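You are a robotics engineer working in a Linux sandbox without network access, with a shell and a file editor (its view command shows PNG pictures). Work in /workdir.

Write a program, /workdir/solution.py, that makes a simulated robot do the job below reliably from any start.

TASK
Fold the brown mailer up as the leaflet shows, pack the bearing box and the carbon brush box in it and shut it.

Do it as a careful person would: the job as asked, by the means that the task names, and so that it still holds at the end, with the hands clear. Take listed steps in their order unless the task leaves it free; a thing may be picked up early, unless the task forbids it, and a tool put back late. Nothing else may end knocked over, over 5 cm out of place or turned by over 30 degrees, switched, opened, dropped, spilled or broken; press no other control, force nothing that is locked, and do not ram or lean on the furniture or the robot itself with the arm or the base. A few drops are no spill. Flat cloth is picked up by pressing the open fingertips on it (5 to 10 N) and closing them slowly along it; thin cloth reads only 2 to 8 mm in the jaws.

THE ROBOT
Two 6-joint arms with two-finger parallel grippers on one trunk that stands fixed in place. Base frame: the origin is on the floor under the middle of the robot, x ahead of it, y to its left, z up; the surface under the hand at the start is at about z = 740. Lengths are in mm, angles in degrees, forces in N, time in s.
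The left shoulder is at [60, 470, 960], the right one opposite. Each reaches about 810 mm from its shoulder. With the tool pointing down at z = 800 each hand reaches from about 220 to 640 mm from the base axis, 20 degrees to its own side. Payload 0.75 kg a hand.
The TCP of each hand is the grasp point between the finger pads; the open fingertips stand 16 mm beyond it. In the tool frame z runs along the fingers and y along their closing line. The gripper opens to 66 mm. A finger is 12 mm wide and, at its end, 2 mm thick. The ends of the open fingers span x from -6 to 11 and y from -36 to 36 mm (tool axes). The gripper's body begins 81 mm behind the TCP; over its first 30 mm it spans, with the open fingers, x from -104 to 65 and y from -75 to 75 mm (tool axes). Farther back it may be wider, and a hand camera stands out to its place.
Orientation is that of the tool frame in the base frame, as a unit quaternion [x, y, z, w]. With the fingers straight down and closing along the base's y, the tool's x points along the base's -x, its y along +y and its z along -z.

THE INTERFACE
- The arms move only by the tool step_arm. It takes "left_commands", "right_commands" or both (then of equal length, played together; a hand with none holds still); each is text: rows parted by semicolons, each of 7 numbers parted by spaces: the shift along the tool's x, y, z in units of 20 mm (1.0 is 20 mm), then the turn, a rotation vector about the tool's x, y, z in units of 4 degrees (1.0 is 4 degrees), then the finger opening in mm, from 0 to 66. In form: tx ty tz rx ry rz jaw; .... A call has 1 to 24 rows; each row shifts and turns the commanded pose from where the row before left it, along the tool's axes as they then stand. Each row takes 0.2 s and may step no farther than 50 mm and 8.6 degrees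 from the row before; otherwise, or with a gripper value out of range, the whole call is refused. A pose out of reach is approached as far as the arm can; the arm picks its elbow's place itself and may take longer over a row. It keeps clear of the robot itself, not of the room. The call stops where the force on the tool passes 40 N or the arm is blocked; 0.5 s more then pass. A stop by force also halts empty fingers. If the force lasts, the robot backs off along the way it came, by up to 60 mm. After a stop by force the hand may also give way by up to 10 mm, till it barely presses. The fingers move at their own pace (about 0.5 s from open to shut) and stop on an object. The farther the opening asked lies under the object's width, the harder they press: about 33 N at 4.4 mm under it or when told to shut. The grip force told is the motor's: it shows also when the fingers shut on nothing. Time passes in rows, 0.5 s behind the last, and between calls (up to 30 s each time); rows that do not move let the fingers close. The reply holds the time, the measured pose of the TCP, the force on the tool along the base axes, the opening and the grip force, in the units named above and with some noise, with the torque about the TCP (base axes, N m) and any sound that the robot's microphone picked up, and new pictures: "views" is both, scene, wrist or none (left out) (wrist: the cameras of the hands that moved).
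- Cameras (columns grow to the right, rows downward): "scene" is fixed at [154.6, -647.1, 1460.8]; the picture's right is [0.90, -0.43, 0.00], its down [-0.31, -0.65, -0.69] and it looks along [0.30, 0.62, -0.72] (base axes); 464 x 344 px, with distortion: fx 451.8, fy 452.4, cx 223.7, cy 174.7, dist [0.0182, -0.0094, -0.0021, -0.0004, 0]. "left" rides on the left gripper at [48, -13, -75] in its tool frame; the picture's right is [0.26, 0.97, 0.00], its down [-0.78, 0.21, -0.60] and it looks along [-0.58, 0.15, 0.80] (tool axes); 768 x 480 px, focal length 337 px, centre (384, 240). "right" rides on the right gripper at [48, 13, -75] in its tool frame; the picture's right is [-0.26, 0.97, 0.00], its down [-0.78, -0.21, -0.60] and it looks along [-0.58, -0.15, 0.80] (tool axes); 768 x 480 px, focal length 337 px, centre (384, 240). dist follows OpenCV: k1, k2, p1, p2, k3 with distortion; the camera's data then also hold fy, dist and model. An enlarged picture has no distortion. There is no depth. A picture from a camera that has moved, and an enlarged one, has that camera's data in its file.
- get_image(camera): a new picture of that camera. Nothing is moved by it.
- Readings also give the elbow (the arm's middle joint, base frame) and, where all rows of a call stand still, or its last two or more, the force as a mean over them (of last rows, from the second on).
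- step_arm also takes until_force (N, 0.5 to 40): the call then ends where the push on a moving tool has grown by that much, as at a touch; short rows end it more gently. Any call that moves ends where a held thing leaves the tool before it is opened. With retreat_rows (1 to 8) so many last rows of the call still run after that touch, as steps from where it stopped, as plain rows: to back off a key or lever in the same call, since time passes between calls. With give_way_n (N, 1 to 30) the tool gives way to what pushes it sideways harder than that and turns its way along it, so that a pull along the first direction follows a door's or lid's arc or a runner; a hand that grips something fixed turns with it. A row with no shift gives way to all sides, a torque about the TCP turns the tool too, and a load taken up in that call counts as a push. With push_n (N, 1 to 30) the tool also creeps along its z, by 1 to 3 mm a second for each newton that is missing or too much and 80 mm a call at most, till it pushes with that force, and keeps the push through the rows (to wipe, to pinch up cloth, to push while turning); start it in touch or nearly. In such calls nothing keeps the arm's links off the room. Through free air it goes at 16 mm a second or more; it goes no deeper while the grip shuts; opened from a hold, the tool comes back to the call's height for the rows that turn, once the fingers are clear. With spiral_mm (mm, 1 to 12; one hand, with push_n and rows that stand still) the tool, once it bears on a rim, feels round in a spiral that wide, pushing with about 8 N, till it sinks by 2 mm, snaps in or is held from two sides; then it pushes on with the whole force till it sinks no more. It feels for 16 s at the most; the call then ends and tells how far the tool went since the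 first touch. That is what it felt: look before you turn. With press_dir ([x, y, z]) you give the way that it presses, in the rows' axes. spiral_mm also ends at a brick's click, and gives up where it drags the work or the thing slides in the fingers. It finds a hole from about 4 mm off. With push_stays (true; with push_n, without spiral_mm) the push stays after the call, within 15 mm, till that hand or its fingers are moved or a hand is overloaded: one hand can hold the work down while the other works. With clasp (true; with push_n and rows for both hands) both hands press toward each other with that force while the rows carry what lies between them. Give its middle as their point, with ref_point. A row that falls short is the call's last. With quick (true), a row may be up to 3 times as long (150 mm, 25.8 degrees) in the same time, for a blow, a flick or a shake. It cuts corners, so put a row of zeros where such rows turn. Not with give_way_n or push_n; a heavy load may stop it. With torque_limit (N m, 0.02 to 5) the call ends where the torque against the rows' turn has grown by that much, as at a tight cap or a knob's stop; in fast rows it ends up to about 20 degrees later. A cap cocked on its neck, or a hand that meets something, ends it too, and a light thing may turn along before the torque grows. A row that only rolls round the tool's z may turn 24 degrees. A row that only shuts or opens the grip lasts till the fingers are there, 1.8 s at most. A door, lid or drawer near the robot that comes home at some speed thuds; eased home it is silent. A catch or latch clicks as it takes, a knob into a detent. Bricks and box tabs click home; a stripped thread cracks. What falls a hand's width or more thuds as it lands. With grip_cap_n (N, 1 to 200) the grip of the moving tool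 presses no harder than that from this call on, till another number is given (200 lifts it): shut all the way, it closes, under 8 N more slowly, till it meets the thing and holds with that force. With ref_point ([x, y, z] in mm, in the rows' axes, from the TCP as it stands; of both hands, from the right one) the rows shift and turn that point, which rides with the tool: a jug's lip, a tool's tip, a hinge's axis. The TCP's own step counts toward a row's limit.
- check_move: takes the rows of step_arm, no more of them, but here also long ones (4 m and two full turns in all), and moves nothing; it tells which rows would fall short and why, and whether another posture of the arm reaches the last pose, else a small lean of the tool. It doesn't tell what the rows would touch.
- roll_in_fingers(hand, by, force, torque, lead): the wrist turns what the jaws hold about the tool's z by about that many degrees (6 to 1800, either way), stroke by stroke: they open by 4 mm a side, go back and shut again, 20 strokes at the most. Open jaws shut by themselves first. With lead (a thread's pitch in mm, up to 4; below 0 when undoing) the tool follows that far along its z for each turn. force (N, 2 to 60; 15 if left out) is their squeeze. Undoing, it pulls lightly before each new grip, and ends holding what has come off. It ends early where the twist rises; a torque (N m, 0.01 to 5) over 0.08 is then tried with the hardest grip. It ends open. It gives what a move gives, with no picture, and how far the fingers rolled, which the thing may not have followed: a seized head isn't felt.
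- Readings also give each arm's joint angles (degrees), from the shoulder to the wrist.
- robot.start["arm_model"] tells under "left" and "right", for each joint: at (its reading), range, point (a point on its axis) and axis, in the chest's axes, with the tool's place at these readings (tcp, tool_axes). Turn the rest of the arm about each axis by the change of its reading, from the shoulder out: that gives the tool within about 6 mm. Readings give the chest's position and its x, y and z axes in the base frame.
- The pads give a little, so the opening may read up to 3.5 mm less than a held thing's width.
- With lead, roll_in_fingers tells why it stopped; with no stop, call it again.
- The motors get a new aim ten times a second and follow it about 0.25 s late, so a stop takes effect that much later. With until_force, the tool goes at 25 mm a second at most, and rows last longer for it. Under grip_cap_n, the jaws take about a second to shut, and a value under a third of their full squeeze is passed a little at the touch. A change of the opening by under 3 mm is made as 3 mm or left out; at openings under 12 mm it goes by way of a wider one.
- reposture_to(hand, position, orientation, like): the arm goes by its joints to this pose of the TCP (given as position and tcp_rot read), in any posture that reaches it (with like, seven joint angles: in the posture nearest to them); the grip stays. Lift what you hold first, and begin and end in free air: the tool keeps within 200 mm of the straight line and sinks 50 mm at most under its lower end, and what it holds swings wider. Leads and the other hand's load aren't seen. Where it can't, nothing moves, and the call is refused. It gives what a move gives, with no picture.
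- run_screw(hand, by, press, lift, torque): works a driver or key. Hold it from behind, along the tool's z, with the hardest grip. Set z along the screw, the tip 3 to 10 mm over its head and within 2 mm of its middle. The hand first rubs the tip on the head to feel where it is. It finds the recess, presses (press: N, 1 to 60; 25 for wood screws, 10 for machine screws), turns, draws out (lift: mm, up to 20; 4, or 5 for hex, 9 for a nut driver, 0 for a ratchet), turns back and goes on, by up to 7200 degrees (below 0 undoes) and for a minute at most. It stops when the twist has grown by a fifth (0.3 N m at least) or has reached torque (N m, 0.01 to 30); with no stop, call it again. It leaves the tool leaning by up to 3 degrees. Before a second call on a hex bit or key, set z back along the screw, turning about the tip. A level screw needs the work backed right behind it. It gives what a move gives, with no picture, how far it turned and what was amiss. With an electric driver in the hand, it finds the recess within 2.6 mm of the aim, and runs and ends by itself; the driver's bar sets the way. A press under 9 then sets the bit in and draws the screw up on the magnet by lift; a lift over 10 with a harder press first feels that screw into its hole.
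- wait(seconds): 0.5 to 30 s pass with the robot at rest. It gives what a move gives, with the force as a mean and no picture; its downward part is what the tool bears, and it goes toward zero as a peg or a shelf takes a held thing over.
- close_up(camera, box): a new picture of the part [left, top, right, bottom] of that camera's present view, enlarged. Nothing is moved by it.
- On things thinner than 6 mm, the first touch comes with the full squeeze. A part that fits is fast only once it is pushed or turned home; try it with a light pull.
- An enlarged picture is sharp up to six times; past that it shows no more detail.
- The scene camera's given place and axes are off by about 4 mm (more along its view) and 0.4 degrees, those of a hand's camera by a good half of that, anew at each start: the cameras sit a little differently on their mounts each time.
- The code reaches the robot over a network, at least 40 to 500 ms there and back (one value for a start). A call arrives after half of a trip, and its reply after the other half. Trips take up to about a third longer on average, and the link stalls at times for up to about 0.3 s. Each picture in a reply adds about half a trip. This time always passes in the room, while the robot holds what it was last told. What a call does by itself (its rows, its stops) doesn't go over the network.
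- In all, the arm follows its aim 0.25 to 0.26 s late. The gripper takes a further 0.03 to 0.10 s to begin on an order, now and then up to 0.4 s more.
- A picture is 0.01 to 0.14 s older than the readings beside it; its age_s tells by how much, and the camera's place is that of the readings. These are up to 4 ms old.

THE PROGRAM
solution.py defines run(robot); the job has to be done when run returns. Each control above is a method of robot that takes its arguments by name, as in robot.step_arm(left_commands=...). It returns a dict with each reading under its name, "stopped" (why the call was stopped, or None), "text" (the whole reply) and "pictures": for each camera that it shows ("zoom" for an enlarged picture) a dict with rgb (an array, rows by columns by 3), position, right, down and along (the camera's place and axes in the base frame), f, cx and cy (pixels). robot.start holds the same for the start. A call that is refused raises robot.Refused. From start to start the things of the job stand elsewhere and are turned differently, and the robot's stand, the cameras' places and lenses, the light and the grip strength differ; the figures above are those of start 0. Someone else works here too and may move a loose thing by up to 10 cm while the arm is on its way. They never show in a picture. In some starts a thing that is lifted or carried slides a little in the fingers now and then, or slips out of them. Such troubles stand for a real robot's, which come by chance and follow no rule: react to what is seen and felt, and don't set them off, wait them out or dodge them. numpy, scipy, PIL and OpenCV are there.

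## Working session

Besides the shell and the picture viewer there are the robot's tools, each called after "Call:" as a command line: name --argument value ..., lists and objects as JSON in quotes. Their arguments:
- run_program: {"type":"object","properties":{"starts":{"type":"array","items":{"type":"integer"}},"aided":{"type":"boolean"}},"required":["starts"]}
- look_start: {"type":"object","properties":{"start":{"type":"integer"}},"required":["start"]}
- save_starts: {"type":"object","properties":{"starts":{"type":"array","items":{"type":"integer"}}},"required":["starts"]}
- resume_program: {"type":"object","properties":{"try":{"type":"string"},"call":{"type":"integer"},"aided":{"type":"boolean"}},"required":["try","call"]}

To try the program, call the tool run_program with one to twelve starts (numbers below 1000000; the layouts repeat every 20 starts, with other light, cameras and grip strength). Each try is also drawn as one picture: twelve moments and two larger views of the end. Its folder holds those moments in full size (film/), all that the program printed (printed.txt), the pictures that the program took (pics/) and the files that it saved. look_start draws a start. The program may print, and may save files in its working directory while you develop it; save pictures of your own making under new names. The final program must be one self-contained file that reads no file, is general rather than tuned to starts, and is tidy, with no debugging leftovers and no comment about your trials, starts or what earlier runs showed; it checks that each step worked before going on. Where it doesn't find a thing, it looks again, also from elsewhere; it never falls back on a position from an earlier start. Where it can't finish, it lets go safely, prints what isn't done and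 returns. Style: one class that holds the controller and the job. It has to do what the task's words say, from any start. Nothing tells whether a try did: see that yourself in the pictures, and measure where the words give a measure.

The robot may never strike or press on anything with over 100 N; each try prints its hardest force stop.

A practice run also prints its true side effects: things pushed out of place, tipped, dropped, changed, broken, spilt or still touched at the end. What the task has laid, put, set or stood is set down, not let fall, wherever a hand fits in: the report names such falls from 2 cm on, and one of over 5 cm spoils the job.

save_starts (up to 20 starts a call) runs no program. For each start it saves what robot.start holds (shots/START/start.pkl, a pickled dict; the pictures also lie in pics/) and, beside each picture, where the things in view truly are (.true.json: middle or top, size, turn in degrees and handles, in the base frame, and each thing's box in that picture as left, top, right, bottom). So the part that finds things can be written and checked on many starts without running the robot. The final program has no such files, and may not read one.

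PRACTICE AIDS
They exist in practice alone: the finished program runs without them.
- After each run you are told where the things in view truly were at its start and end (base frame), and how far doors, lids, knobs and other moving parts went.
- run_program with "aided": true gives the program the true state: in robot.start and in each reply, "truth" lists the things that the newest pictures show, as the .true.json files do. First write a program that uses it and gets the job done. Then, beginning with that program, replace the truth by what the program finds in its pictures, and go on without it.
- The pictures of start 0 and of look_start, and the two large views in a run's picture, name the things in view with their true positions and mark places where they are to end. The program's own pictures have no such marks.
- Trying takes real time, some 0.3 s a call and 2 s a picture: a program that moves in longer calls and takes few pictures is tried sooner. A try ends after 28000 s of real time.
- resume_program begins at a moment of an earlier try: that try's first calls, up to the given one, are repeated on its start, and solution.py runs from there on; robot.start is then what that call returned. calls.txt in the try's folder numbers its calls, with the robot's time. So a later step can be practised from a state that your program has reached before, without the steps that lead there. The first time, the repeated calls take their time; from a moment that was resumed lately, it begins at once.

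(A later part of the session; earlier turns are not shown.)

Call:
run_program --starts '[40,41,42,43,44,45,46,48,49,52,54,56]' --aided true

```text
start 40: the program ran to its end; ended at 1541 s after 920 calls; force stops 0; side effects: none; picture: runs/085_start40/film.png
truly, at the start (base frame, mm): brown mailer middle [357.0, -37.0, 741.0], turned -59.0 degrees; bearing box middle [464.0, 227.0, 749.0], turned 65.0 degrees; brown mailer inside top [361.0, -35.0, 743.0], turned -59.0 degrees; carbon brush box middle [345.0, -319.0, 748.0], turned -41.0 degrees; brown mailer right front ear middle [346.0, -178.0, 741.0], turned to -0.0 degrees (shut 90.0, open 0.0); brown mailer right outer wall middle [420.0, -141.0, 741.0], turned to -0.0 degrees (shut 90.0, open 0.0); brown mailer right wall top middle [436.0, -167.0, 741.0], turned to 0.0 degrees (shut 90.0, open 0.0); brown mailer right inner wall middle [451.0, -193.0, 741.0], turned to 0.0 degrees (shut 90.0, open 0.0); brown mailer front wall middle [286.0, -80.0, 741.0], turned to 0.0 degrees (shut 90.0, open 0.0); brown mailer right back ear middle [487.0, -93.0, 741.0], turned to 0.0 degrees (shut 90.0, open 0.0); brown mailer left back ear middle [369.0, 104.0, 741.0], turned to 0.0 degrees (shut 90.0, open 0.0); brown mailer left wall top middle [279.0, 93.0, 741.0], turned to 0.0 degrees (shut 90.0, open 0.0); brown mailer left outer wall middle [295.0, 66.0, 741.0], turned to -0.0 degrees (shut 90.0, open 0.0); brown mailer left inner wall middle [263.0, 119.0, 741.0], turned to 0.0 degrees (shut 90.0, open 0.0); brown mailer back wall middle [429.0, 6.0, 741.0], turned to -0.0 degrees (shut 90.0, open 0.0); brown mailer left lid wing middle [448.0, 137.0, 741.0], turned to 0.0 degrees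 (shut 90.0, open 0.0)
truly, at the end (base frame, mm): brown mailer left wall top middle [374.0, 84.0, 796.0], turned to 90.7 degrees (shut 90.0, open 0.0); brown mailer right wall top middle [381.0, -97.0, 796.0], turned to 93.1 degrees (shut 90.0, open 0.0); brown mailer left outer wall middle [374.0, 87.0, 769.0], turned to 89.5 degrees (shut 90.0, open 0.0); brown mailer left lid wing middle [375.0, 75.0, 774.0], turned to 90.5 degrees (shut 90.0, open 0.0); brown mailer right outer wall middle [381.0, -100.0, 769.0], turned to 89.5 degrees (shut 90.0, open 0.0); brown mailer left inner wall middle [374.0, 80.0, 769.0], turned to 88.6 degrees (shut 90.0, open 0.0); brown mailer right lid wing middle [381.0, -89.0, 774.0], turned to 88.9 degrees (shut 90.0, open 0.0); brown mailer right inner wall middle [381.0, -93.0, 769.0], turned to 86.2 degrees (shut 90.0, open 0.0); green plug middle [348.0, -468.0, 770.0], turned -90.0 degrees; black plug middle [310.0, -468.0, 770.0], turned -90.0 degrees; brown plug middle [386.0, -468.0, 770.0], turned -90.0 degrees; blue plug middle [424.0, -468.0, 770.0], turned -90.0 degrees; brown mailer lid middle [378.0, -6.0, 794.0], turned to 91.4 degrees (shut 90.0, open 0.0); brown mailer front wall middle [321.0, -9.0, 769.0], turned to 89.3 degrees (shut 90.0, open 0.0); brown mailer tuck flap middle [324.0, -8.0, 768.0], turned to 88.1 degrees (shut 90.0, open 0.0); brown mailer back wall middle [433.0, -4.0, 769.0], turned to 91.0 degrees (shut 90.0, open 0.0)
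truly, parts that move: brown mailer right front ear turns from 90 (shut) to 0 (open) degrees: -0 at the start, -27.9 to 156.8 on the way, 89.5 at the end; brown mailer right outer wall turns from 90 (shut) to 0 (open) degrees: -0 at the start, -0.5 to 90.5 on the way, 89.5 at the end; brown mailer right wall top turns from 90 (shut) to 0 (open) degrees: 0 at the start, -0.2 to 98.1 on the way, 93.1 at the end; brown mailer right inner wall turns from 90 (shut) to 0 (open) degrees: 0 at the start, -0.1 to 108.2 on the way, 86.2 at the end; brown mailer front wall turns from 90 (shut) to 0 (open) degrees: 0 at the start, 0 to 146.9 on the way, 89.3 at the end; brown mailer right back ear turns from 90 (shut) to 0 (open) degrees: 0 at the start, -49.3 to 157.5 on the way, 89.5 at the end; brown mailer left back ear turns from 90 (shut) to 0 (open) degrees: 0 at the start, -49.3 to 152.1 on the way, 89.5 at the end; brown mailer left wall top turns from 90 (shut) to 0 (open) degrees: 0 at the start, -0.5 to 97.8 on the way, 90.7 at the end
The mailer is folded, packed and shut.

start 41: the program ran to its end; ended at 1513 s after 1045 calls; force stops 1, the hardest at 40 N; side effects: none; picture: runs/085_start41/film.png
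truly, at the start (base frame, mm): brown mailer middle [355.0, 30.0, 741.0], turned -120.0 degrees; bearing box middle [456.0, 352.0, 749.0], turned -76.0 degrees; brown mailer inside top [358.0, 28.0, 743.0], turned -120.0 degrees; carbon brush box middle [340.0, -280.0, 748.0], turned 112.0 degrees; brown mailer right back ear middle [370.0, -111.0, 741.0], turned to 0.0 degrees (shut 90.0, open 0.0); brown mailer right outer wall middle [295.0, -75.0, 741.0], turned to -0.0 degrees (shut 90.0, open 0.0); brown mailer right wall top middle [279.0, -102.0, 741.0], turned to 0.0 degrees (shut 90.0, open 0.0); brown mailer right inner wall middle [264.0, -128.0, 741.0], turned to 0.0 degrees (shut 90.0, open 0.0); brown mailer left front ear middle [340.0, 170.0, 741.0], turned to -0.0 degrees (shut 90.0, open 0.0); brown mailer left outer wall middle [415.0, 135.0, 741.0], turned to -0.0 degrees (shut 90.0, open 0.0); brown mailer left wall top middle [430.0, 162.0, 741.0], turned to 0.0 degrees (shut 90.0, open 0.0); brown mailer right lid wing middle [450.0, -142.0, 741.0], turned to 0.0 degrees (shut 90.0, open 0.0); brown mailer back wall middle [428.0, -12.0, 741.0], turned to -0.0 degrees (shut 90.0, open 0.0); brown mailer left inner wall middle [445.0, 188.0, 741.0], turned to 0.0 degrees (shut 90.0, open 0.0); brown mailer right front ear middle [226.0, -29.0, 741.0], turned to -0.0 degrees (shut 90.0, open 0.0); brown mailer front wall middle [282.0, 71.0, 741.0], turned to 0.0 degrees (shut 90.0, open 0.0)
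truly, at the end (base frame, mm): green plug middle [348.0, -368.0, 770.0], turned -90.0 degrees; black plug middle [310.0, -368.0, 770.0], turned -90.0 degrees; brown mailer left wall top middle [368.0, 91.0, 797.0], turned to 88.4 degrees (shut 90.0, open 0.0); brown plug middle [386.0, -368.0, 770.0], turned -90.0 degrees; brown mailer right wall top middle [377.0, -89.0, 797.0], turned to 87.8 degrees (shut 90.0, open 0.0); blue plug middle [424.0, -368.0, 770.0], turned -90.0 degrees; brown mailer left outer wall middle [368.0, 95.0, 769.0], turned to 89.5 degrees (shut 90.0, open 0.0); brown mailer left lid wing middle [368.0, 84.0, 774.0], turned to 88.9 degrees (shut 90.0, open 0.0); brown mailer left inner wall middle [368.0, 88.0, 770.0], turned to 90.8 degrees (shut 90.0, open 0.0); brown mailer right outer wall middle [377.0, -92.0, 769.0], turned to 89.5 degrees (shut 90.0, open 0.0); brown mailer right lid wing middle [376.0, -81.0, 774.0], turned to 89.8 degrees (shut 90.0, open 0.0); brown mailer right inner wall middle [376.0, -85.0, 770.0], turned to 91.4 degrees (shut 90.0, open 0.0); brown mailer lid middle [373.0, 1.0, 794.0], turned to 91.1 degrees (shut 90.0, open 0.0); brown mailer front wall middle [315.0, -1.0, 769.0], turned to 89.2 degrees (shut 90.0, open 0.0); brown mailer tuck flap middle [318.0, -1.0, 768.0], turned to 88.4 degrees (shut 90.0, open 0.0); brown mailer back wall middle [428.0, 4.0, 769.0], turned to 91.2 degrees (shut 90.0, open 0.0)
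truly, parts that move: brown mailer right back ear turns from 90 (shut) to 0 (open) degrees: 0 at the start, -32.9 to 155.5 on the way, 89.5 at the end; brown mailer right outer wall turns from 90 (shut) to 0 (open) degrees: -0 at the start, -0.2 to 90.5 on the way, 89.5 at the end; brown mailer right wall top turns from 90 (shut) to 0 (open) degrees: 0 at the start, 0 to 98 on the way, 87.8 at the end; brown mailer right inner wall turns from 90 (shut) to 0 (open) degrees: 0 at the start, 0 to 109.5 on the way, 91.4 at the end; brown mailer left front ear turns from 90 (shut) to 0 (open) degrees: -0 at the start, -27.9 to 155.5 on the way, 89.5 at the end; brown mailer left outer wall turns from 90 (shut) to 0 (open) degrees: -0 at the start, -0.4 to 92.8 on the way, 89.5 at the end; brown mailer left wall top turns from 90 (shut) to 0 (open) degrees: 0 at the start, 0 to 94.7 on the way, 88.4 at the end; brown mailer right lid wing turns from 90 (shut) to 0 (open) degrees: 0 at the start, -11 to 155.9 on the way, 89.8 at the end
Trouble: a move was stopped: stopped in row 4 (left hand): the force on the tool passed its limit at 40 N (the readings are from after the stop); the commanded pose is now the measured one
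Trouble: the bearing box isn't in the fingers
The mailer is folded, packed and shut.

start 42: the program ran to its end; ended at 1368 s after 923 calls; force stops 0; side effects: none; picture: runs/085_start42/film.png
truly, at the start (base frame, mm): brown mailer middle [340.0, -144.0, 741.0], turned -105.0 degrees; bearing box middle [415.0, 164.0, 749.0], turned -87.0 degrees; brown mailer inside top [344.0, -145.0, 743.0], turned -105.0 degrees; carbon brush box middle [417.0, -440.0, 748.0], turned 177.0 degrees; brown mailer right wall top middle [300.0, -290.0, 741.0], turned to 0.0 degrees (shut 90.0, open 0.0); brown mailer right inner wall middle [292.0, -320.0, 741.0], turned to 0.0 degrees (shut 90.0, open 0.0); brown mailer right outer wall middle [308.0, -261.0, 741.0], turned to -0.0 degrees (shut 90.0, open 0.0); brown mailer right back ear middle [389.0, -277.0, 741.0], turned to 0.0 degrees (shut 90.0, open 0.0); brown mailer left front ear middle [291.0, -11.0, 741.0], turned to -0.0 degrees (shut 90.0, open 0.0); brown mailer left outer wall middle [372.0, -27.0, 741.0], turned to -0.0 degrees (shut 90.0, open 0.0); brown mailer left wall top middle [380.0, 2.0, 741.0], turned to 0.0 degrees (shut 90.0, open 0.0); brown mailer left inner wall middle [388.0, 32.0, 741.0], turned to 0.0 degrees (shut 90.0, open 0.0); brown mailer right front ear middle [230.0, -233.0, 741.0], turned to -0.0 degrees (shut 90.0, open 0.0); brown mailer right lid wing middle [475.0, -287.0, 741.0], turned to 0.0 degrees (shut 90.0, open 0.0); brown mailer front wall middle [259.0, -122.0, 741.0], turned to 0.0 degrees (shut 90.0, open 0.0); brown mailer back wall middle [421.0, -166.0, 741.0], turned to -0.0 degrees (shut 90.0, open 0.0)
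truly, at the end (base frame, mm): brown mailer right wall top middle [380.0, -102.0, 797.0], turned to 89.5 degrees (shut 90.0, open 0.0); brown mailer left wall top middle [379.0, 78.0, 797.0], turned to 85.6 degrees (shut 90.0, open 0.0); brown mailer right outer wall middle [381.0, -106.0, 769.0], turned to 89.5 degrees (shut 90.0, open 0.0); brown mailer left outer wall middle [379.0, 82.0, 769.0], turned to 89.5 degrees (shut 90.0, open 0.0); brown mailer right lid wing middle [381.0, -94.0, 774.0], turned to 88.9 degrees (shut 90.0, open 0.0); brown mailer left lid wing middle [379.0, 70.0, 774.0], turned to 88.9 degrees (shut 90.0, open 0.0); brown mailer right inner wall middle [380.0, -98.0, 770.0], turned to 89.7 degrees (shut 90.0, open 0.0); brown mailer left inner wall middle [379.0, 74.0, 770.0], turned to 93.6 degrees (shut 90.0, open 0.0); folded work shorts middle [412.0, 387.0, 764.0], turned -89.0 degrees; folded work shorts middle [403.0, 382.0, 748.0], turned -91.0 degrees; brown mailer lid middle [380.0, -12.0, 794.0], turned to 91.3 degrees (shut 90.0, open 0.0); brown mailer front wall middle [323.0, -13.0, 769.0], turned to 89.3 degrees (shut 90.0, open 0.0); brown mailer tuck flap middle [326.0, -13.0, 768.0], turned to 88.3 degrees (shut 90.0, open 0.0); brown mailer back wall middle [436.0, -11.0, 769.0], turned to 91.1 degrees (shut 90.0, open 0.0); green plug middle [348.0, -568.0, 770.0], turned -90.0 degrees; black plug middle [310.0, -568.0, 770.0], turned -90.0 degrees
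truly, parts that move: brown mailer right wall top turns from 90 (shut) to 0 (open) degrees: 0 at the start, 0 to 98.1 on the way, 89.5 at the end; brown mailer right inner wall turns from 90 (shut) to 0 (open) degrees: 0 at the start, 0 to 111.7 on the way, 89.7 at the end; brown mailer right outer wall turns from 90 (shut) to 0 (open) degrees: -0 at the start, -3.8 to 90.5 on the way, 89.5 at the end; brown mailer right back ear turns from 90 (shut) to 0 (open) degrees: 0 at the start, -47.4 to 151.6 on the way, 89.5 at the end; brown mailer left front ear turns from 90 (shut) to 0 (open) degrees: -0 at the start, -30.9 to 155.1 on the way, 89.5 at the end; brown mailer left outer wall turns from 90 (shut) to 0 (open) degrees: -0 at the start, -4.8 to 90.5 on the way, 89.5 at the end; brown mailer left wall top turns from 90 (shut) to 0 (open) degrees: 0 at the start, -8.3 to 97.9 on the way, 85.6 at the end; brown mailer left inner wall turns from 90 (shut) to 0 (open) degrees: 0 at the start, -0.2 to 114.5 on the way, 93.6 at the end
Trouble: the bearing box is no longer where it was
The mailer is folded, packed and shut.

start 43: the program ran to its end; ended at 1180 s after 803 calls; force stops 2, the hardest at 40 N; side effects: none; picture: runs/085_start43/film.png
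truly, at the start (base frame, mm): brown mailer middle [400.0, -139.0, 741.0], turned -92.0 degrees; bearing box middle [515.0, 159.0, 749.0], turned -105.0 degrees; brown mailer inside top [404.0, -139.0, 743.0], turned -92.0 degrees; carbon brush box middle [510.0, -423.0, 748.0], turned -62.0 degrees; brown mailer left inner wall middle [407.0, 43.0, 741.0], turned to 0.0 degrees (shut 90.0, open 0.0); brown mailer left wall top middle [405.0, 13.0, 741.0], turned to 0.0 degrees (shut 90.0, open 0.0); brown mailer left front ear middle [321.0, -21.0, 741.0], turned to -0.0 degrees (shut 90.0, open 0.0); brown mailer left outer wall middle [404.0, -18.0, 741.0], turned to -0.0 degrees (shut 90.0, open 0.0); brown mailer left back ear middle [487.0, -27.0, 741.0], turned to 0.0 degrees (shut 90.0, open 0.0); brown mailer right inner wall middle [393.0, -321.0, 741.0], turned to 0.0 degrees (shut 90.0, open 0.0); brown mailer right wall top middle [394.0, -291.0, 741.0], turned to 0.0 degrees (shut 90.0, open 0.0); brown mailer front wall middle [316.0, -136.0, 741.0], turned to 0.0 degrees (shut 90.0, open 0.0); brown mailer right outer wall middle [395.0, -260.0, 741.0], turned to -0.0 degrees (shut 90.0, open 0.0); brown mailer right front ear middle [313.0, -250.0, 741.0], turned to -0.0 degrees (shut 90.0, open 0.0); brown mailer right back ear middle [478.0, -257.0, 741.0], turned to 0.0 degrees (shut 90.0, open 0.0); black plug middle [360.0, -568.0, 770.0], turned -90.0 degrees
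truly, at the end (base frame, mm): brown mailer middle [381.0, -17.0, 741.0], turned -89.0 degrees; brown mailer inside top [385.0, -17.0, 743.0], turned -89.0 degrees; carbon brush box middle [510.0, -423.0, 748.0], turned -62.0 degrees; brown mailer right lid wing middle [427.0, -112.0, 853.0], turned to 47.5 degrees (shut 90.0, open 0.0); brown mailer left lid wing middle [438.0, 86.0, 853.0], turned to 1.2 degrees (shut 90.0, open 0.0); brown mailer left wall top middle [378.0, 111.0, 788.0], turned to 31.8 degrees (shut 90.0, open 0.0); brown mailer left inner wall middle [379.0, 86.0, 800.0], turned to 77.7 degrees (shut 90.0, open 0.0); brown mailer right inner wall middle [384.0, -197.0, 752.0], turned to 21.7 degrees (shut 90.0, open 0.0); brown mailer tuck flap middle [443.0, -16.0, 930.0], turned to 0.0 degrees (shut 90.0, open 0.0); brown mailer left outer wall middle [379.0, 93.0, 763.0], turned to 51.6 degrees (shut 90.0, open 0.0); brown mailer right front ear middle [350.0, -107.0, 768.0], turned to 90.4 degrees (shut 90.0, open 0.0); brown mailer right wall top middle [383.0, -169.0, 742.0], turned to 0.1 degrees (shut 90.0, open 0.0); brown mailer left front ear middle [347.0, 73.0, 768.0], turned to 88.7 degrees (shut 90.0, open 0.0); brown mailer right back ear middle [414.0, -107.0, 768.0], turned to 88.1 degrees (shut 90.0, open 0.0); brown mailer left back ear middle [411.0, 74.0, 768.0], turned to 88.6 degrees (shut 90.0, open 0.0); brown mailer right outer wall middle [383.0, -138.0, 742.0], turned to 0.4 degrees (shut 90.0, open 0.0)
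truly, parts that move: brown mailer left inner wall turns from 90 (shut) to 0 (open) degrees: 0 at the start, 0 to 137.2 on the way, 77.7 at the end; brown mailer left wall top turns from 90 (shut) to 0 (open) degrees: 0 at the start, -25.1 to 63.7 on the way, 31.8 at the end; brown mailer left front ear turns from 90 (shut) to 0 (open) degrees: -0 at the start, -38.8 to 154.4 on the way, 88.7 at the end; brown mailer left outer wall turns from 90 (shut) to 0 (open) degrees: -0 at the start, -2 to 91.6 on the way, 51.6 at the end; brown mailer left back ear turns from 90 (shut) to 0 (open) degrees: 0 at the start, -70.3 to 153.5 on the way, 88.6 at the end; brown mailer right inner wall turns from 90 (shut) to 0 (open) degrees: 0 at the start, 0 to 50.4 on the way, 21.7 at the end; brown mailer right wall top turns from 90 (shut) to 0 (open) degrees: 0 at the start, 0 to 14 on the way, 0.1 at the end; brown mailer front wall turns from 90 (shut) to 0 (open) degrees: 0 at the start, 0 to 149.5 on the way, 88.9 at the end
Trouble: a move was stopped: stopped in row 4 (left hand): the force on the tool passed its limit at 40 N (the readings are from after the stop); the commanded pose is now the measured one
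Trouble: a move was stopped: stopped in row 4 (left hand): the force on the tool passed its limit at 40 N (the readings are from after the stop); the commanded pose is now the measured one
Stopped, as bending the left outer and the left top and the left inner didn't work. Not done: rolling the side walls over, packing the two boxes, shutting the lid.

start 44: the program ran to its end; ended at 1492 s after 872 calls; force stops 0; side effects: none; picture: runs/085_start44/film.png
truly, at the start (base frame, mm): brown mailer middle [352.0, 74.0, 741.0], turned -85.0 degrees; bearing box middle [453.0, 258.0, 749.0], turned 11.0 degrees; brown mailer inside top [356.0, 74.0, 743.0], turned -85.0 degrees; carbon brush box middle [388.0, -243.0, 748.0], turned -110.0 degrees; brown mailer left outer wall middle [343.0, 195.0, 741.0], turned to -0.0 degrees (shut 90.0, open 0.0); brown mailer left front ear middle [261.0, 182.0, 741.0], turned to -0.0 degrees (shut 90.0, open 0.0); brown mailer right inner wall middle [367.0, -107.0, 741.0], turned to 0.0 degrees (shut 90.0, open 0.0); brown mailer left wall top middle [340.0, 226.0, 741.0], turned to 0.0 degrees (shut 90.0, open 0.0); brown mailer right wall top middle [364.0, -77.0, 741.0], turned to 0.0 degrees (shut 90.0, open 0.0); brown mailer front wall middle [269.0, 68.0, 741.0], turned to 0.0 degrees (shut 90.0, open 0.0); brown mailer left inner wall middle [338.0, 256.0, 741.0], turned to 0.0 degrees (shut 90.0, open 0.0); brown mailer right outer wall middle [362.0, -47.0, 741.0], turned to -0.0 degrees (shut 90.0, open 0.0); brown mailer left back ear middle [426.0, 195.0, 741.0], turned to 0.0 degrees (shut 90.0, open 0.0); brown mailer right front ear middle [279.0, -47.0, 741.0], turned to -0.0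 degrees (shut 90.0, open 0.0); brown mailer back wall middle [436.0, 81.0, 741.0], turned to -0.0 degrees (shut 90.0, open 0.0); brown mailer right back ear middle [444.0, -34.0, 741.0], turned to 0.0 degrees (shut 90.0, open 0.0)
truly, at the end (base frame, mm): brown mailer left wall top middle [379.0, 87.0, 797.0], turned to 90.2 degrees (shut 90.0, open 0.0); brown mailer right wall top middle [387.0, -93.0, 796.0], turned to 93.0 degrees (shut 90.0, open 0.0); green plug middle [348.0, -418.0, 770.0], turned -90.0 degrees; black plug middle [310.0, -418.0, 770.0], turned -90.0 degrees; brown mailer left outer wall middle [378.0, 90.0, 769.0], turned to 89.5 degrees (shut 90.0, open 0.0); brown plug middle [386.0, -418.0, 770.0], turned -90.0 degrees; brown mailer right outer wall middle [387.0, -97.0, 769.0], turned to 89.5 degrees (shut 90.0, open 0.0); brown mailer left lid wing middle [379.0, 79.0, 774.0], turned to 88.9 degrees (shut 90.0, open 0.0); brown mailer right lid wing middle [387.0, -85.0, 774.0], turned to 88.9 degrees (shut 90.0, open 0.0); brown mailer left inner wall middle [379.0, 83.0, 769.0], turned to 89.1 degrees (shut 90.0, open 0.0); brown mailer right inner wall middle [387.0, -89.0, 769.0], turned to 86.2 degrees (shut 90.0, open 0.0); blue plug middle [424.0, -418.0, 770.0], turned -90.0 degrees; brown mailer lid middle [383.0, -3.0, 794.0], turned to 91.3 degrees (shut 90.0, open 0.0); brown mailer front wall middle [326.0, -6.0, 769.0], turned to 89.3 degrees (shut 90.0, open 0.0); brown mailer tuck flap middle [329.0, -6.0, 768.0], turned to 88.2 degrees (shut 90.0, open 0.0); brown mailer back wall middle [439.0, -1.0, 769.0], turned to 91.1 degrees (shut 90.0, open 0.0)
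truly, parts that move: brown mailer left outer wall turns from 90 (shut) to 0 (open) degrees: -0 at the start, -0.6 to 90.8 on the way, 89.5 at the end; brown mailer left front ear turns from 90 (shut) to 0 (open) degrees: -0 at the start, -35 to 157.4 on the way, 89.5 at the end; brown mailer right inner wall turns from 90 (shut) to 0 (open) degrees: 0 at the start, 0 to 109.9 on the way, 86.2 at the end; brown mailer left wall top turns from 90 (shut) to 0 (open) degrees: 0 at the start, -0.5 to 94.2 on the way, 90.2 at the end; brown mailer right wall top turns from 90 (shut) to 0 (open) degrees: 0 at the start, 0 to 98.2 on the way, 93 at the end; brown mailer front wall turns from 90 (shut) to 0 (open) degrees: 0 at the start, 0 to 148.5 on the way, 89.3 at the end; brown mailer left inner wall turns from 90 (shut) to 0 (open) degrees: 0 at the start, 0 to 111.9 on the way, 89.1 at the end; brown mailer right outer wall turns from 90 (shut) to 0 (open) degrees: -0 at the start, -0.2 to 90.5 on the way, 89.5 at the end
The mailer is folded, packed and shut.

start 45: the program ran to its end; ended at 1550 s after 905 calls; force stops 0; side effects: none; picture: runs/085_start45/film.png
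truly, at the start (base frame, mm): brown mailer middle [391.0, -26.0, 741.0], turned -36.0 degrees; bearing box middle [456.0, 246.0, 749.0], turned 41.0 degrees; brown mailer inside top [394.0, -23.0, 743.0], turned -36.0 degrees; carbon brush box middle [425.0, -269.0, 748.0], turned 4.0 degrees; brown mailer left back ear middle [347.0, 108.0, 741.0], turned to 0.0 degrees (shut 90.0, open 0.0); brown mailer left outer wall middle [293.0, 44.0, 741.0], turned to -0.0 degrees (shut 90.0, open 0.0); brown mailer left wall top middle [268.0, 62.0, 741.0], turned to 0.0 degrees (shut 90.0, open 0.0); brown mailer left lid wing middle [406.0, 169.0, 741.0], turned to 0.0 degrees (shut 90.0, open 0.0); brown mailer left inner wall middle [244.0, 80.0, 741.0], turned to 0.0 degrees (shut 90.0, open 0.0); brown mailer back wall middle [441.0, 42.0, 741.0], turned to -0.0 degrees (shut 90.0, open 0.0); brown mailer lid middle [489.0, 109.0, 741.0], turned to -0.0 degrees (shut 90.0, open 0.0); brown mailer left front ear middle [250.0, -27.0, 741.0], turned to -0.0 degrees (shut 90.0, open 0.0); brown mailer right front ear middle [436.0, -161.0, 741.0], turned to -0.0 degrees (shut 90.0, open 0.0); brown mailer front wall middle [343.0, -94.0, 741.0], turned to 0.0 degrees (shut 90.0, open 0.0); brown mailer tuck flap middle [535.0, 173.0, 741.0], turned to -0.0 degrees (shut 90.0, open 0.0); brown mailer right outer wall middle [490.0, -97.0, 741.0], turned to -0.0 degrees (shut 90.0, open 0.0)
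truly, at the end (base frame, mm): brown mailer left wall top middle [370.0, 84.0, 797.0], turned to 90.4 degrees (shut 90.0, open 0.0); brown mailer right wall top middle [377.0, -97.0, 796.0], turned to 93.2 degrees (shut 90.0, open 0.0); brown mailer left outer wall middle [370.0, 87.0, 769.0], turned to 89.5 degrees (shut 90.0, open 0.0); brown mailer left lid wing middle [371.0, 76.0, 774.0], turned to 88.9 degrees (shut 90.0, open 0.0); brown mailer left inner wall middle [370.0, 80.0, 769.0], turned to 88.8 degrees (shut 90.0, open 0.0); brown mailer right outer wall middle [377.0, -100.0, 769.0], turned to 89.5 degrees (shut 90.0, open 0.0); brown mailer right lid wing middle [377.0, -89.0, 774.0], turned to 88.9 degrees (shut 90.0, open 0.0); brown mailer right inner wall middle [377.0, -93.0, 769.0], turned to 86.1 degrees (shut 90.0, open 0.0); green plug middle [348.0, -468.0, 770.0], turned -90.0 degrees; black plug middle [310.0, -468.0, 770.0], turned -90.0 degrees; brown plug middle [386.0, -468.0, 770.0], turned -90.0 degrees; blue plug middle [424.0, -468.0, 770.0], turned -90.0 degrees; brown mailer lid middle [374.0, -6.0, 794.0], turned to 91.5 degrees (shut 90.0, open 0.0); brown mailer front wall middle [317.0, -9.0, 769.0], turned to 89.3 degrees (shut 90.0, open 0.0); brown mailer tuck flap middle [320.0, -8.0, 768.0], turned to 88.0 degrees (shut 90.0, open 0.0); brown mailer back wall middle [429.0, -4.0, 769.0], turned to 90.9 degrees (shut 90.0, open 0.0)
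truly, parts that move: brown mailer left back ear turns from 90 (shut) to 0 (open) degrees: 0 at the start, -48.3 to 158.1 on the way, 89.5 at the end; brown mailer left outer wall turns from 90 (shut) to 0 (open) degrees: -0 at the start, -0.3 to 90.5 on the way, 89.5 at the end; brown mailer left wall top turns from 90 (shut) to 0 (open) degrees: 0 at the start, 0 to 98.1 on the way, 90.4 at the end; brown mailer left lid wing turns from 90 (shut) to 0 (open) degrees: 0 at the start, 0 to 152.6 on the way, 88.9 at the end; brown mailer left inner wall turns from 90 (shut) to 0 (open) degrees: 0 at the start, -0.1 to 109.4 on the way, 88.8 at the end; brown mailer back wall turns from 90 (shut) to 0 (open) degrees: -0 at the start, -0 to 153.9 on the way, 90.9 at the end; brown mailer lid turns from 90 (shut) to 0 (open) degrees: -0 at the start, -2.3 to 91.5 on the way, 91.5 at the end; brown mailer left front ear turns from 90 (shut) to 0 (open) degrees: -0 at the start, -29.1 to 156.6 on the way, 89.5 at the end
The mailer is folded, packed and shut.

start 46: the program ran to its end; ended at 1588 s after 925 calls; force stops 0; side effects: none; picture: runs/085_start46/film.png
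truly, at the start (base frame, mm): brown mailer middle [355.0, -75.0, 741.0], turned 0.0 degrees; bearing box middle [468.0, 196.0, 749.0], turned 5.0 degrees; brown mailer inside top [355.0, -71.0, 743.0], turned 0.0 degrees; carbon brush box middle [343.0, -415.0, 748.0], turned 30.0 degrees; brown mailer front wall middle [355.0, -159.0, 741.0], turned to 0.0 degrees (shut 90.0, open 0.0); brown mailer left front ear middle [240.0, -158.0, 741.0], turned to -0.0 degrees (shut 90.0, open 0.0); brown mailer right front ear middle [470.0, -158.0, 741.0], turned to -0.0 degrees (shut 90.0, open 0.0); brown mailer lid middle [355.0, 91.0, 741.0], turned to -0.0 degrees (shut 90.0, open 0.0); brown mailer back wall middle [355.0, 9.0, 741.0], turned to -0.0 degrees (shut 90.0, open 0.0); brown mailer tuck flap middle [355.0, 170.0, 741.0], turned to -0.0 degrees (shut 90.0, open 0.0); brown mailer left lid wing middle [253.0, 93.0, 741.0], turned to 0.0 degrees (shut 90.0, open 0.0); brown mailer left outer wall middle [234.0, -75.0, 741.0], turned to -0.0 degrees (shut 90.0, open 0.0); brown mailer right outer wall middle [476.0, -75.0, 741.0], turned to -0.0 degrees (shut 90.0, open 0.0); brown mailer right lid wing middle [457.0, 93.0, 741.0], turned to 0.0 degrees (shut 90.0, open 0.0); brown mailer left wall top middle [203.0, -75.0, 741.0], turned to -0.0 degrees (shut 90.0, open 0.0); brown mailer left back ear middle [240.0, 8.0, 741.0], turned to 0.0 degrees (shut 90.0, open 0.0)
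truly, at the end (base frame, mm): brown mailer left wall top middle [373.0, 82.0, 797.0], turned to 90.4 degrees (shut 90.0, open 0.0); brown mailer right wall top middle [390.0, -98.0, 796.0], turned to 93.0 degrees (shut 90.0, open 0.0); brown mailer left outer wall middle [372.0, 85.0, 769.0], turned to 89.5 degrees (shut 90.0, open 0.0); brown mailer left lid wing middle [374.0, 74.0, 774.0], turned to 88.9 degrees (shut 90.0, open 0.0); brown mailer left inner wall middle [373.0, 78.0, 769.0], turned to 88.8 degrees (shut 90.0, open 0.0); brown mailer right outer wall middle [390.0, -101.0, 769.0], turned to 89.5 degrees (shut 90.0, open 0.0); brown mailer right lid wing middle [389.0, -90.0, 774.0], turned to 88.9 degrees (shut 90.0, open 0.0); brown mailer right inner wall middle [389.0, -94.0, 769.0], turned to 86.3 degrees (shut 90.0, open 0.0); brown mailer lid middle [382.0, -8.0, 794.0], turned to 91.3 degrees (shut 90.0, open 0.0); folded work shorts middle [412.0, 437.0, 764.0], turned -89.0 degrees; brown mailer front wall middle [325.0, -13.0, 769.0], turned to 89.3 degrees (shut 90.0, open 0.0); brown mailer tuck flap middle [328.0, -13.0, 768.0], turned to 88.2 degrees (shut 90.0, open 0.0); folded work shorts middle [403.0, 432.0, 748.0], turned -91.0 degrees; green plug middle [348.0, -518.0, 770.0], turned -90.0 degrees; black plug middle [310.0, -518.0, 770.0], turned -90.0 degrees; brown plug middle [386.0, -518.0, 770.0], turned -90.0 degrees
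truly, parts that move: brown mailer front wall turns from 90 (shut) to 0 (open) degrees: 0 at the start, 0 to 149.6 on the way, 89.3 at the end; brown mailer left front ear turns from 90 (shut) to 0 (open) degrees: -0 at the start, -39.2 to 154.9 on the way, 89.5 at the end; brown mailer right front ear turns from 90 (shut) to 0 (open) degrees: -0 at the start, -39.2 to 159 on the way, 89.5 at the end; brown mailer lid turns from 90 (shut) to 0 (open) degrees: -0 at the start, -2.9 to 91.3 on the way, 91.3 at the end; brown mailer back wall turns from 90 (shut) to 0 (open) degrees: -0 at the start, -0 to 154.7 on the way, 91.1 at the end; brown mailer tuck flap turns from 90 (shut) to 0 (open) degrees: -0 at the start, -0 to 117.6 on the way, 88.2 at the end; brown mailer left lid wing turns from 90 (shut) to 0 (open) degrees: 0 at the start, -0.4 to 153.8 on the way, 88.9 at the end; brown mailer left outer wall turns from 90 (shut) to 0 (open) degrees: -0 at the start, -6.2 to 90.5 on the way, 89.5 at the end
Trouble: the bearing box is no longer where it was
The mailer is folded, packed and shut.

start 48: the program ran to its end; ended at 1881 s after 1127 calls; force stops 0; side effects: none; picture: runs/085_start48/film.png
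truly, at the start (base frame, mm): brown mailer middle [344.0, 108.0, 741.0], turned -94.0 degrees; bearing box middle [464.0, 312.0, 749.0], turned 37.0 degrees; brown mailer inside top [348.0, 108.0, 743.0], turned -94.0 degrees; carbon brush box middle [395.0, -195.0, 748.0], turned 63.0 degrees; brown mailer right inner wall middle [332.0, -74.0, 741.0], turned to 0.0 degrees (shut 90.0, open 0.0); brown mailer right wall top middle [334.0, -43.0, 741.0], turned to 0.0 degrees (shut 90.0, open 0.0); brown mailer right outer wall middle [336.0, -13.0, 741.0], turned to -0.0 degrees (shut 90.0, open 0.0); brown mailer left wall top middle [354.0, 260.0, 741.0], turned to 0.0 degrees (shut 90.0, open 0.0); brown mailer left outer wall middle [352.0, 229.0, 741.0], turned to -0.0 degrees (shut 90.0, open 0.0); brown mailer left inner wall middle [356.0, 290.0, 741.0], turned to 0.0 degrees (shut 90.0, open 0.0); brown mailer left back ear middle [434.0, 217.0, 741.0], turned to 0.0 degrees (shut 90.0, open 0.0); brown mailer right back ear middle [419.0, -12.0, 741.0], turned to 0.0 degrees (shut 90.0, open 0.0); brown mailer left front ear middle [269.0, 228.0, 741.0], turned to -0.0 degrees (shut 90.0, open 0.0); brown mailer left lid wing middle [518.0, 199.0, 741.0], turned to 0.0 degrees (shut 90.0, open 0.0); brown mailer back wall middle [428.0, 103.0, 741.0], turned to -0.0 degrees (shut 90.0, open 0.0); brown mailer right lid wing middle [504.0, -5.0, 741.0], turned to 0.0 degrees (shut 90.0, open 0.0)
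truly, at the end (base frame, mm): brown mailer middle [380.0, 2.0, 741.0], turned -88.0 degrees; bearing box middle [373.0, 41.0, 752.0], turned -179.0 degrees; brown mailer inside top [384.0, 2.0, 743.0], turned -88.0 degrees; carbon brush box middle [387.0, -34.0, 751.0], turned 2.0 degrees; brown mailer left lid wing middle [431.0, 106.0, 853.0], turned to -0.3 degrees (shut 90.0, open 0.0); brown mailer right lid wing middle [417.0, -78.0, 852.0], turned to 92.0 degrees (shut 90.0, open 0.0); green plug middle [348.0, -368.0, 770.0], turned -90.0 degrees; black plug middle [310.0, -368.0, 770.0], turned -90.0 degrees; brown mailer left wall top middle [377.0, 92.0, 797.0], turned to 89.3 degrees (shut 90.0, open 0.0); brown plug middle [386.0, -368.0, 770.0], turned -90.0 degrees; brown mailer right wall top middle [383.0, -88.0, 796.0], turned to 91.0 degrees (shut 90.0, open 0.0); brown mailer tuck flap middle [411.0, 3.0, 917.0], turned to 61.8 degrees (shut 90.0, open 0.0); blue plug middle [424.0, -368.0, 770.0], turned -90.0 degrees; brown mailer left outer wall middle [377.0, 95.0, 769.0], turned to 89.5 degrees (shut 90.0, open 0.0); brown mailer left front ear middle [345.0, 91.0, 768.0], turned to 89.5 degrees (shut 90.0, open 0.0); brown mailer right front ear middle [351.0, -89.0, 768.0], turned to 89.5 degrees (shut 90.0, open 0.0)
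truly, parts that move: brown mailer right inner wall turns from 90 (shut) to 0 (open) degrees: 0 at the start, 0 to 109 on the way, 88.3 at the end; brown mailer right wall top turns from 90 (shut) to 0 (open) degrees: 0 at the start, 0 to 98 on the way, 91 at the end; brown mailer right outer wall turns from 90 (shut) to 0 (open) degrees: -0 at the start, -4.6 to 90.6 on the way, 89.5 at the end; brown mailer left wall top turns from 90 (shut) to 0 (open) degrees: 0 at the start, 0 to 98.1 on the way, 89.3 at the end; brown mailer left outer wall turns from 90 (shut) to 0 (open) degrees: -0 at the start, -6.2 to 90.6 on the way, 89.5 at the end; brown mailer left inner wall turns from 90 (shut) to 0 (open) degrees: 0 at the start, -0.2 to 109.3 on the way, 90 at the end; brown mailer left back ear turns from 90 (shut) to 0 (open) degrees: 0 at the start, -51.3 to 152.6 on the way, 89.5 at the end; brown mailer right back ear turns from 90 (shut) to 0 (open) degrees: 0 at the start, -51.3 to 153.3 on the way, 89.5 at the end
Stopped, as bending the right wing didn't work. Not done: shutting the lid.

start 49: the program ran to its end; ended at 1434 s after 926 calls; force stops 0; side effects: none; picture: runs/085_start49/film.png
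truly, at the start (base frame, mm): brown mailer middle [353.0, -64.0, 741.0], turned -18.0 degrees; bearing box middle [469.0, 237.0, 749.0], turned 121.0 degrees; brown mailer inside top [354.0, -60.0, 743.0], turned -18.0 degrees; carbon brush box middle [370.0, -366.0, 748.0], turned -179.0 degrees; brown mailer left lid wing middle [309.0, 128.0, 741.0], turned to 0.0 degrees (shut 90.0, open 0.0); brown mailer lid middle [405.0, 94.0, 741.0], turned to -0.0 degrees (shut 90.0, open 0.0); brown mailer left back ear middle [270.0, 51.0, 741.0], turned to 0.0 degrees (shut 90.0, open 0.0); brown mailer back wall middle [380.0, 16.0, 741.0], turned to -0.0 degrees (shut 90.0, open 0.0); blue plug middle [424.0, -468.0, 770.0], turned -90.0 degrees; brown plug middle [386.0, -468.0, 770.0], turned -90.0 degrees; brown mailer tuck flap middle [430.0, 169.0, 741.0], turned to -0.0 degrees (shut 90.0, open 0.0); green plug middle [348.0, -468.0, 770.0], turned -90.0 degrees; black plug middle [310.0, -468.0, 770.0], turned -90.0 degrees; brown mailer left outer wall middle [238.0, -26.0, 741.0], turned to -0.0 degrees (shut 90.0, open 0.0); brown mailer right front ear middle [436.0, -178.0, 741.0], turned to -0.0 degrees (shut 90.0, open 0.0); brown mailer right lid wing middle [503.0, 64.0, 741.0], turned to 0.0 degrees (shut 90.0, open 0.0)
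truly, at the end (base frame, mm): brown mailer right wall top middle [386.0, -101.0, 796.0], turned to 90.6 degrees (shut 90.0, open 0.0); brown mailer left wall top middle [387.0, 79.0, 797.0], turned to 88.9 degrees (shut 90.0, open 0.0); brown mailer right outer wall middle [386.0, -104.0, 769.0], turned to 89.5 degrees (shut 90.0, open 0.0); brown mailer left outer wall middle [387.0, 83.0, 769.0], turned to 89.5 degrees (shut 90.0, open 0.0); brown mailer left lid wing middle [387.0, 72.0, 774.0], turned to 88.9 degrees (shut 90.0, open 0.0); brown mailer right lid wing middle [386.0, -93.0, 774.0], turned to 90.0 degrees (shut 90.0, open 0.0); brown mailer left inner wall middle [387.0, 76.0, 770.0], turned to 90.4 degrees (shut 90.0, open 0.0); brown mailer right inner wall middle [386.0, -97.0, 769.0], turned to 88.6 degrees (shut 90.0, open 0.0); green plug middle [348.0, -468.0, 770.0], turned -90.0 degrees; black plug middle [310.0, -468.0, 770.0], turned -90.0 degrees; brown plug middle [386.0, -468.0, 770.0], turned -90.0 degrees; blue plug middle [424.0, -468.0, 770.0], turned -90.0 degrees; brown mailer lid middle [387.0, -11.0, 794.0], turned to 91.2 degrees (shut 90.0, open 0.0); brown mailer front wall middle [329.0, -10.0, 769.0], turned to 89.3 degrees (shut 90.0, open 0.0); brown mailer tuck flap middle [333.0, -10.0, 768.0], turned to 88.3 degrees (shut 90.0, open 0.0); brown mailer back wall middle [442.0, -11.0, 769.0], turned to 91.2 degrees (shut 90.0, open 0.0)
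truly, parts that move: brown mailer left lid wing turns from 90 (shut) to 0 (open) degrees: 0 at the start, 0 to 152.7 on the way, 88.9 at the end; brown mailer lid turns from 90 (shut) to 0 (open) degrees: -0 at the start, -2.4 to 91.2 on the way, 91.2 at the end; brown mailer left back ear turns from 90 (shut) to 0 (open) degrees: 0 at the start, -45.2 to 154.7 on the way, 89.5 at the end; brown mailer back wall turns from 90 (shut) to 0 (open) degrees: -0 at the start, -0 to 153 on the way, 91.2 at the end; brown mailer tuck flap turns from 90 (shut) to 0 (open) degrees: -0 at the start, -0 to 120.2 on the way, 88.3 at the end; brown mailer left outer wall turns from 90 (shut) to 0 (open) degrees: -0 at the start, -6.3 to 90.5 on the way, 89.5 at the end; brown mailer right front ear turns from 90 (shut) to 0 (open) degrees: -0 at the start, -40.5 to 158.1 on the way, 89.5 at the end; brown mailer right lid wing turns from 90 (shut) to 0 (open) degrees: 0 at the start, -12.3 to 156.5 on the way, 90 at the end
Trouble: the bearing box isn't in the fingers
Trouble: the mailer has been moved
The mailer is folded, packed and shut.

start 52: the program ran to its end; ended at 1450 s after 899 calls; force stops 0; side effects: none; picture: runs/085_start52/film.png
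truly, at the start (base frame, mm): brown mailer middle [344.0, 71.0, 741.0], turned -79.0 degrees; bearing box middle [450.0, 339.0, 749.0], turned -111.0 degrees; brown mailer inside top [348.0, 72.0, 743.0], turned -79.0 degrees; carbon brush box middle [397.0, -240.0, 748.0], turned -171.0 degrees; brown mailer right outer wall middle [367.0, -48.0, 741.0], turned to -0.0 degrees (shut 90.0, open 0.0); brown mailer right wall top middle [372.0, -78.0, 741.0], turned to 0.0 degrees (shut 90.0, open 0.0); brown mailer right inner wall middle [378.0, -108.0, 741.0], turned to 0.0 degrees (shut 90.0, open 0.0); brown mailer right front ear middle [284.0, -57.0, 741.0], turned to -0.0 degrees (shut 90.0, open 0.0); brown mailer right back ear middle [447.0, -26.0, 741.0], turned to 0.0 degrees (shut 90.0, open 0.0); brown mailer front wall middle [262.0, 56.0, 741.0], turned to 0.0 degrees (shut 90.0, open 0.0); brown mailer back wall middle [427.0, 87.0, 741.0], turned to -0.0 degrees (shut 90.0, open 0.0); brown mailer left outer wall middle [322.0, 190.0, 741.0], turned to -0.0 degrees (shut 90.0, open 0.0); brown mailer left wall top middle [316.0, 220.0, 741.0], turned to 0.0 degrees (shut 90.0, open 0.0); brown mailer left front ear middle [242.0, 168.0, 741.0], turned to -0.0 degrees (shut 90.0, open 0.0); brown mailer right lid wing middle [528.0, 2.0, 741.0], turned to 0.0 degrees (shut 90.0, open 0.0); brown mailer left inner wall middle [310.0, 250.0, 741.0], turned to 0.0 degrees (shut 90.0, open 0.0)
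truly, at the end (base frame, mm): green plug middle [348.0, -368.0, 770.0], turned -90.0 degrees; black plug middle [310.0, -368.0, 770.0], turned -90.0 degrees; brown mailer left wall top middle [372.0, 97.0, 796.0], turned to 93.3 degrees (shut 90.0, open 0.0); brown plug middle [386.0, -368.0, 770.0], turned -90.0 degrees; brown mailer right wall top middle [384.0, -83.0, 797.0], turned to 88.9 degrees (shut 90.0, open 0.0); blue plug middle [424.0, -368.0, 770.0], turned -90.0 degrees; brown mailer left outer wall middle [371.0, 101.0, 769.0], turned to 89.5 degrees (shut 90.0, open 0.0); brown mailer left lid wing middle [372.0, 90.0, 774.0], turned to 89.3 degrees (shut 90.0, open 0.0); brown mailer right outer wall middle [384.0, -86.0, 769.0], turned to 89.5 degrees (shut 90.0, open 0.0); brown mailer left inner wall middle [372.0, 94.0, 769.0], turned to 85.9 degrees (shut 90.0, open 0.0); brown mailer right lid wing middle [383.0, -75.0, 774.0], turned to 88.9 degrees (shut 90.0, open 0.0); brown mailer right inner wall middle [383.0, -79.0, 770.0], turned to 90.3 degrees (shut 90.0, open 0.0); brown mailer lid middle [378.0, 7.0, 794.0], turned to 91.2 degrees (shut 90.0, open 0.0); brown mailer front wall middle [321.0, 4.0, 769.0], turned to 89.3 degrees (shut 90.0, open 0.0); brown mailer tuck flap middle [324.0, 4.0, 768.0], turned to 88.3 degrees (shut 90.0, open 0.0); brown mailer back wall middle [433.0, 11.0, 769.0], turned to 91.1 degrees (shut 90.0, open 0.0)
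truly, parts that move: brown mailer right outer wall turns from 90 (shut) to 0 (open) degrees: -0 at the start, -0.1 to 90.5 on the way, 89.5 at the end; brown mailer right wall top turns from 90 (shut) to 0 (open) degrees: 0 at the start, -0.2 to 97.9 on the way, 88.9 at the end; brown mailer right inner wall turns from 90 (shut) to 0 (open) degrees: 0 at the start, 0 to 107 on the way, 90.3 at the end; brown mailer right front ear turns from 90 (shut) to 0 (open) degrees: -0 at the start, -50.8 to 154.8 on the way, 89.5 at the end; brown mailer right back ear turns from 90 (shut) to 0 (open) degrees: 0 at the start, -41 to 153.4 on the way, 89.5 at the end; brown mailer front wall turns from 90 (shut) to 0 (open) degrees: 0 at the start, 0 to 152.5 on the way, 89.3 at the end; brown mailer back wall turns from 90 (shut) to 0 (open) degrees: -0 at the start, -0 to 151.9 on the way, 91.1 at the end; brown mailer left outer wall turns from 90 (shut) to 0 (open) degrees: -0 at the start, -4.3 to 90.5 on the way, 89.5 at the end
The mailer is folded, packed and shut.

start 54: the program ran to its end; ended at 1707 s after 1004 calls; force stops 0; side effects: none; picture: runs/085_start54/film.png
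truly, at the start (base frame, mm): brown mailer middle [346.0, -102.0, 741.0], turned -85.0 degrees; bearing box middle [364.0, 146.0, 749.0], turned -176.0 degrees; brown mailer inside top [350.0, -102.0, 743.0], turned -85.0 degrees; carbon brush box middle [430.0, -388.0, 748.0], turned -22.0 degrees; brown mailer right inner wall middle [363.0, -284.0, 741.0], turned to 0.0 degrees (shut 90.0, open 0.0); brown mailer right wall top middle [360.0, -254.0, 741.0], turned to 0.0 degrees (shut 90.0, open 0.0); brown mailer right outer wall middle [357.0, -223.0, 741.0], turned to -0.0 degrees (shut 90.0, open 0.0); brown mailer right back ear middle [439.0, -209.0, 741.0], turned to 0.0 degrees (shut 90.0, open 0.0); brown mailer left front ear middle [253.0, 4.0, 741.0], turned to -0.0 degrees (shut 90.0, open 0.0); brown mailer left outer wall middle [335.0, 18.0, 741.0], turned to -0.0 degrees (shut 90.0, open 0.0); brown mailer left wall top middle [332.0, 49.0, 741.0], turned to 0.0 degrees (shut 90.0, open 0.0); brown mailer left inner wall middle [329.0, 79.0, 741.0], turned to 0.0 degrees (shut 90.0, open 0.0); brown mailer right front ear middle [274.0, -224.0, 741.0], turned to -0.0 degrees (shut 90.0, open 0.0); brown mailer right lid wing middle [522.0, -189.0, 741.0], turned to 0.0 degrees (shut 90.0, open 0.0); brown mailer front wall middle [263.0, -110.0, 741.0], turned to 0.0 degrees (shut 90.0, open 0.0); brown mailer left back ear middle [418.0, 19.0, 741.0], turned to 0.0 degrees (shut 90.0, open 0.0)
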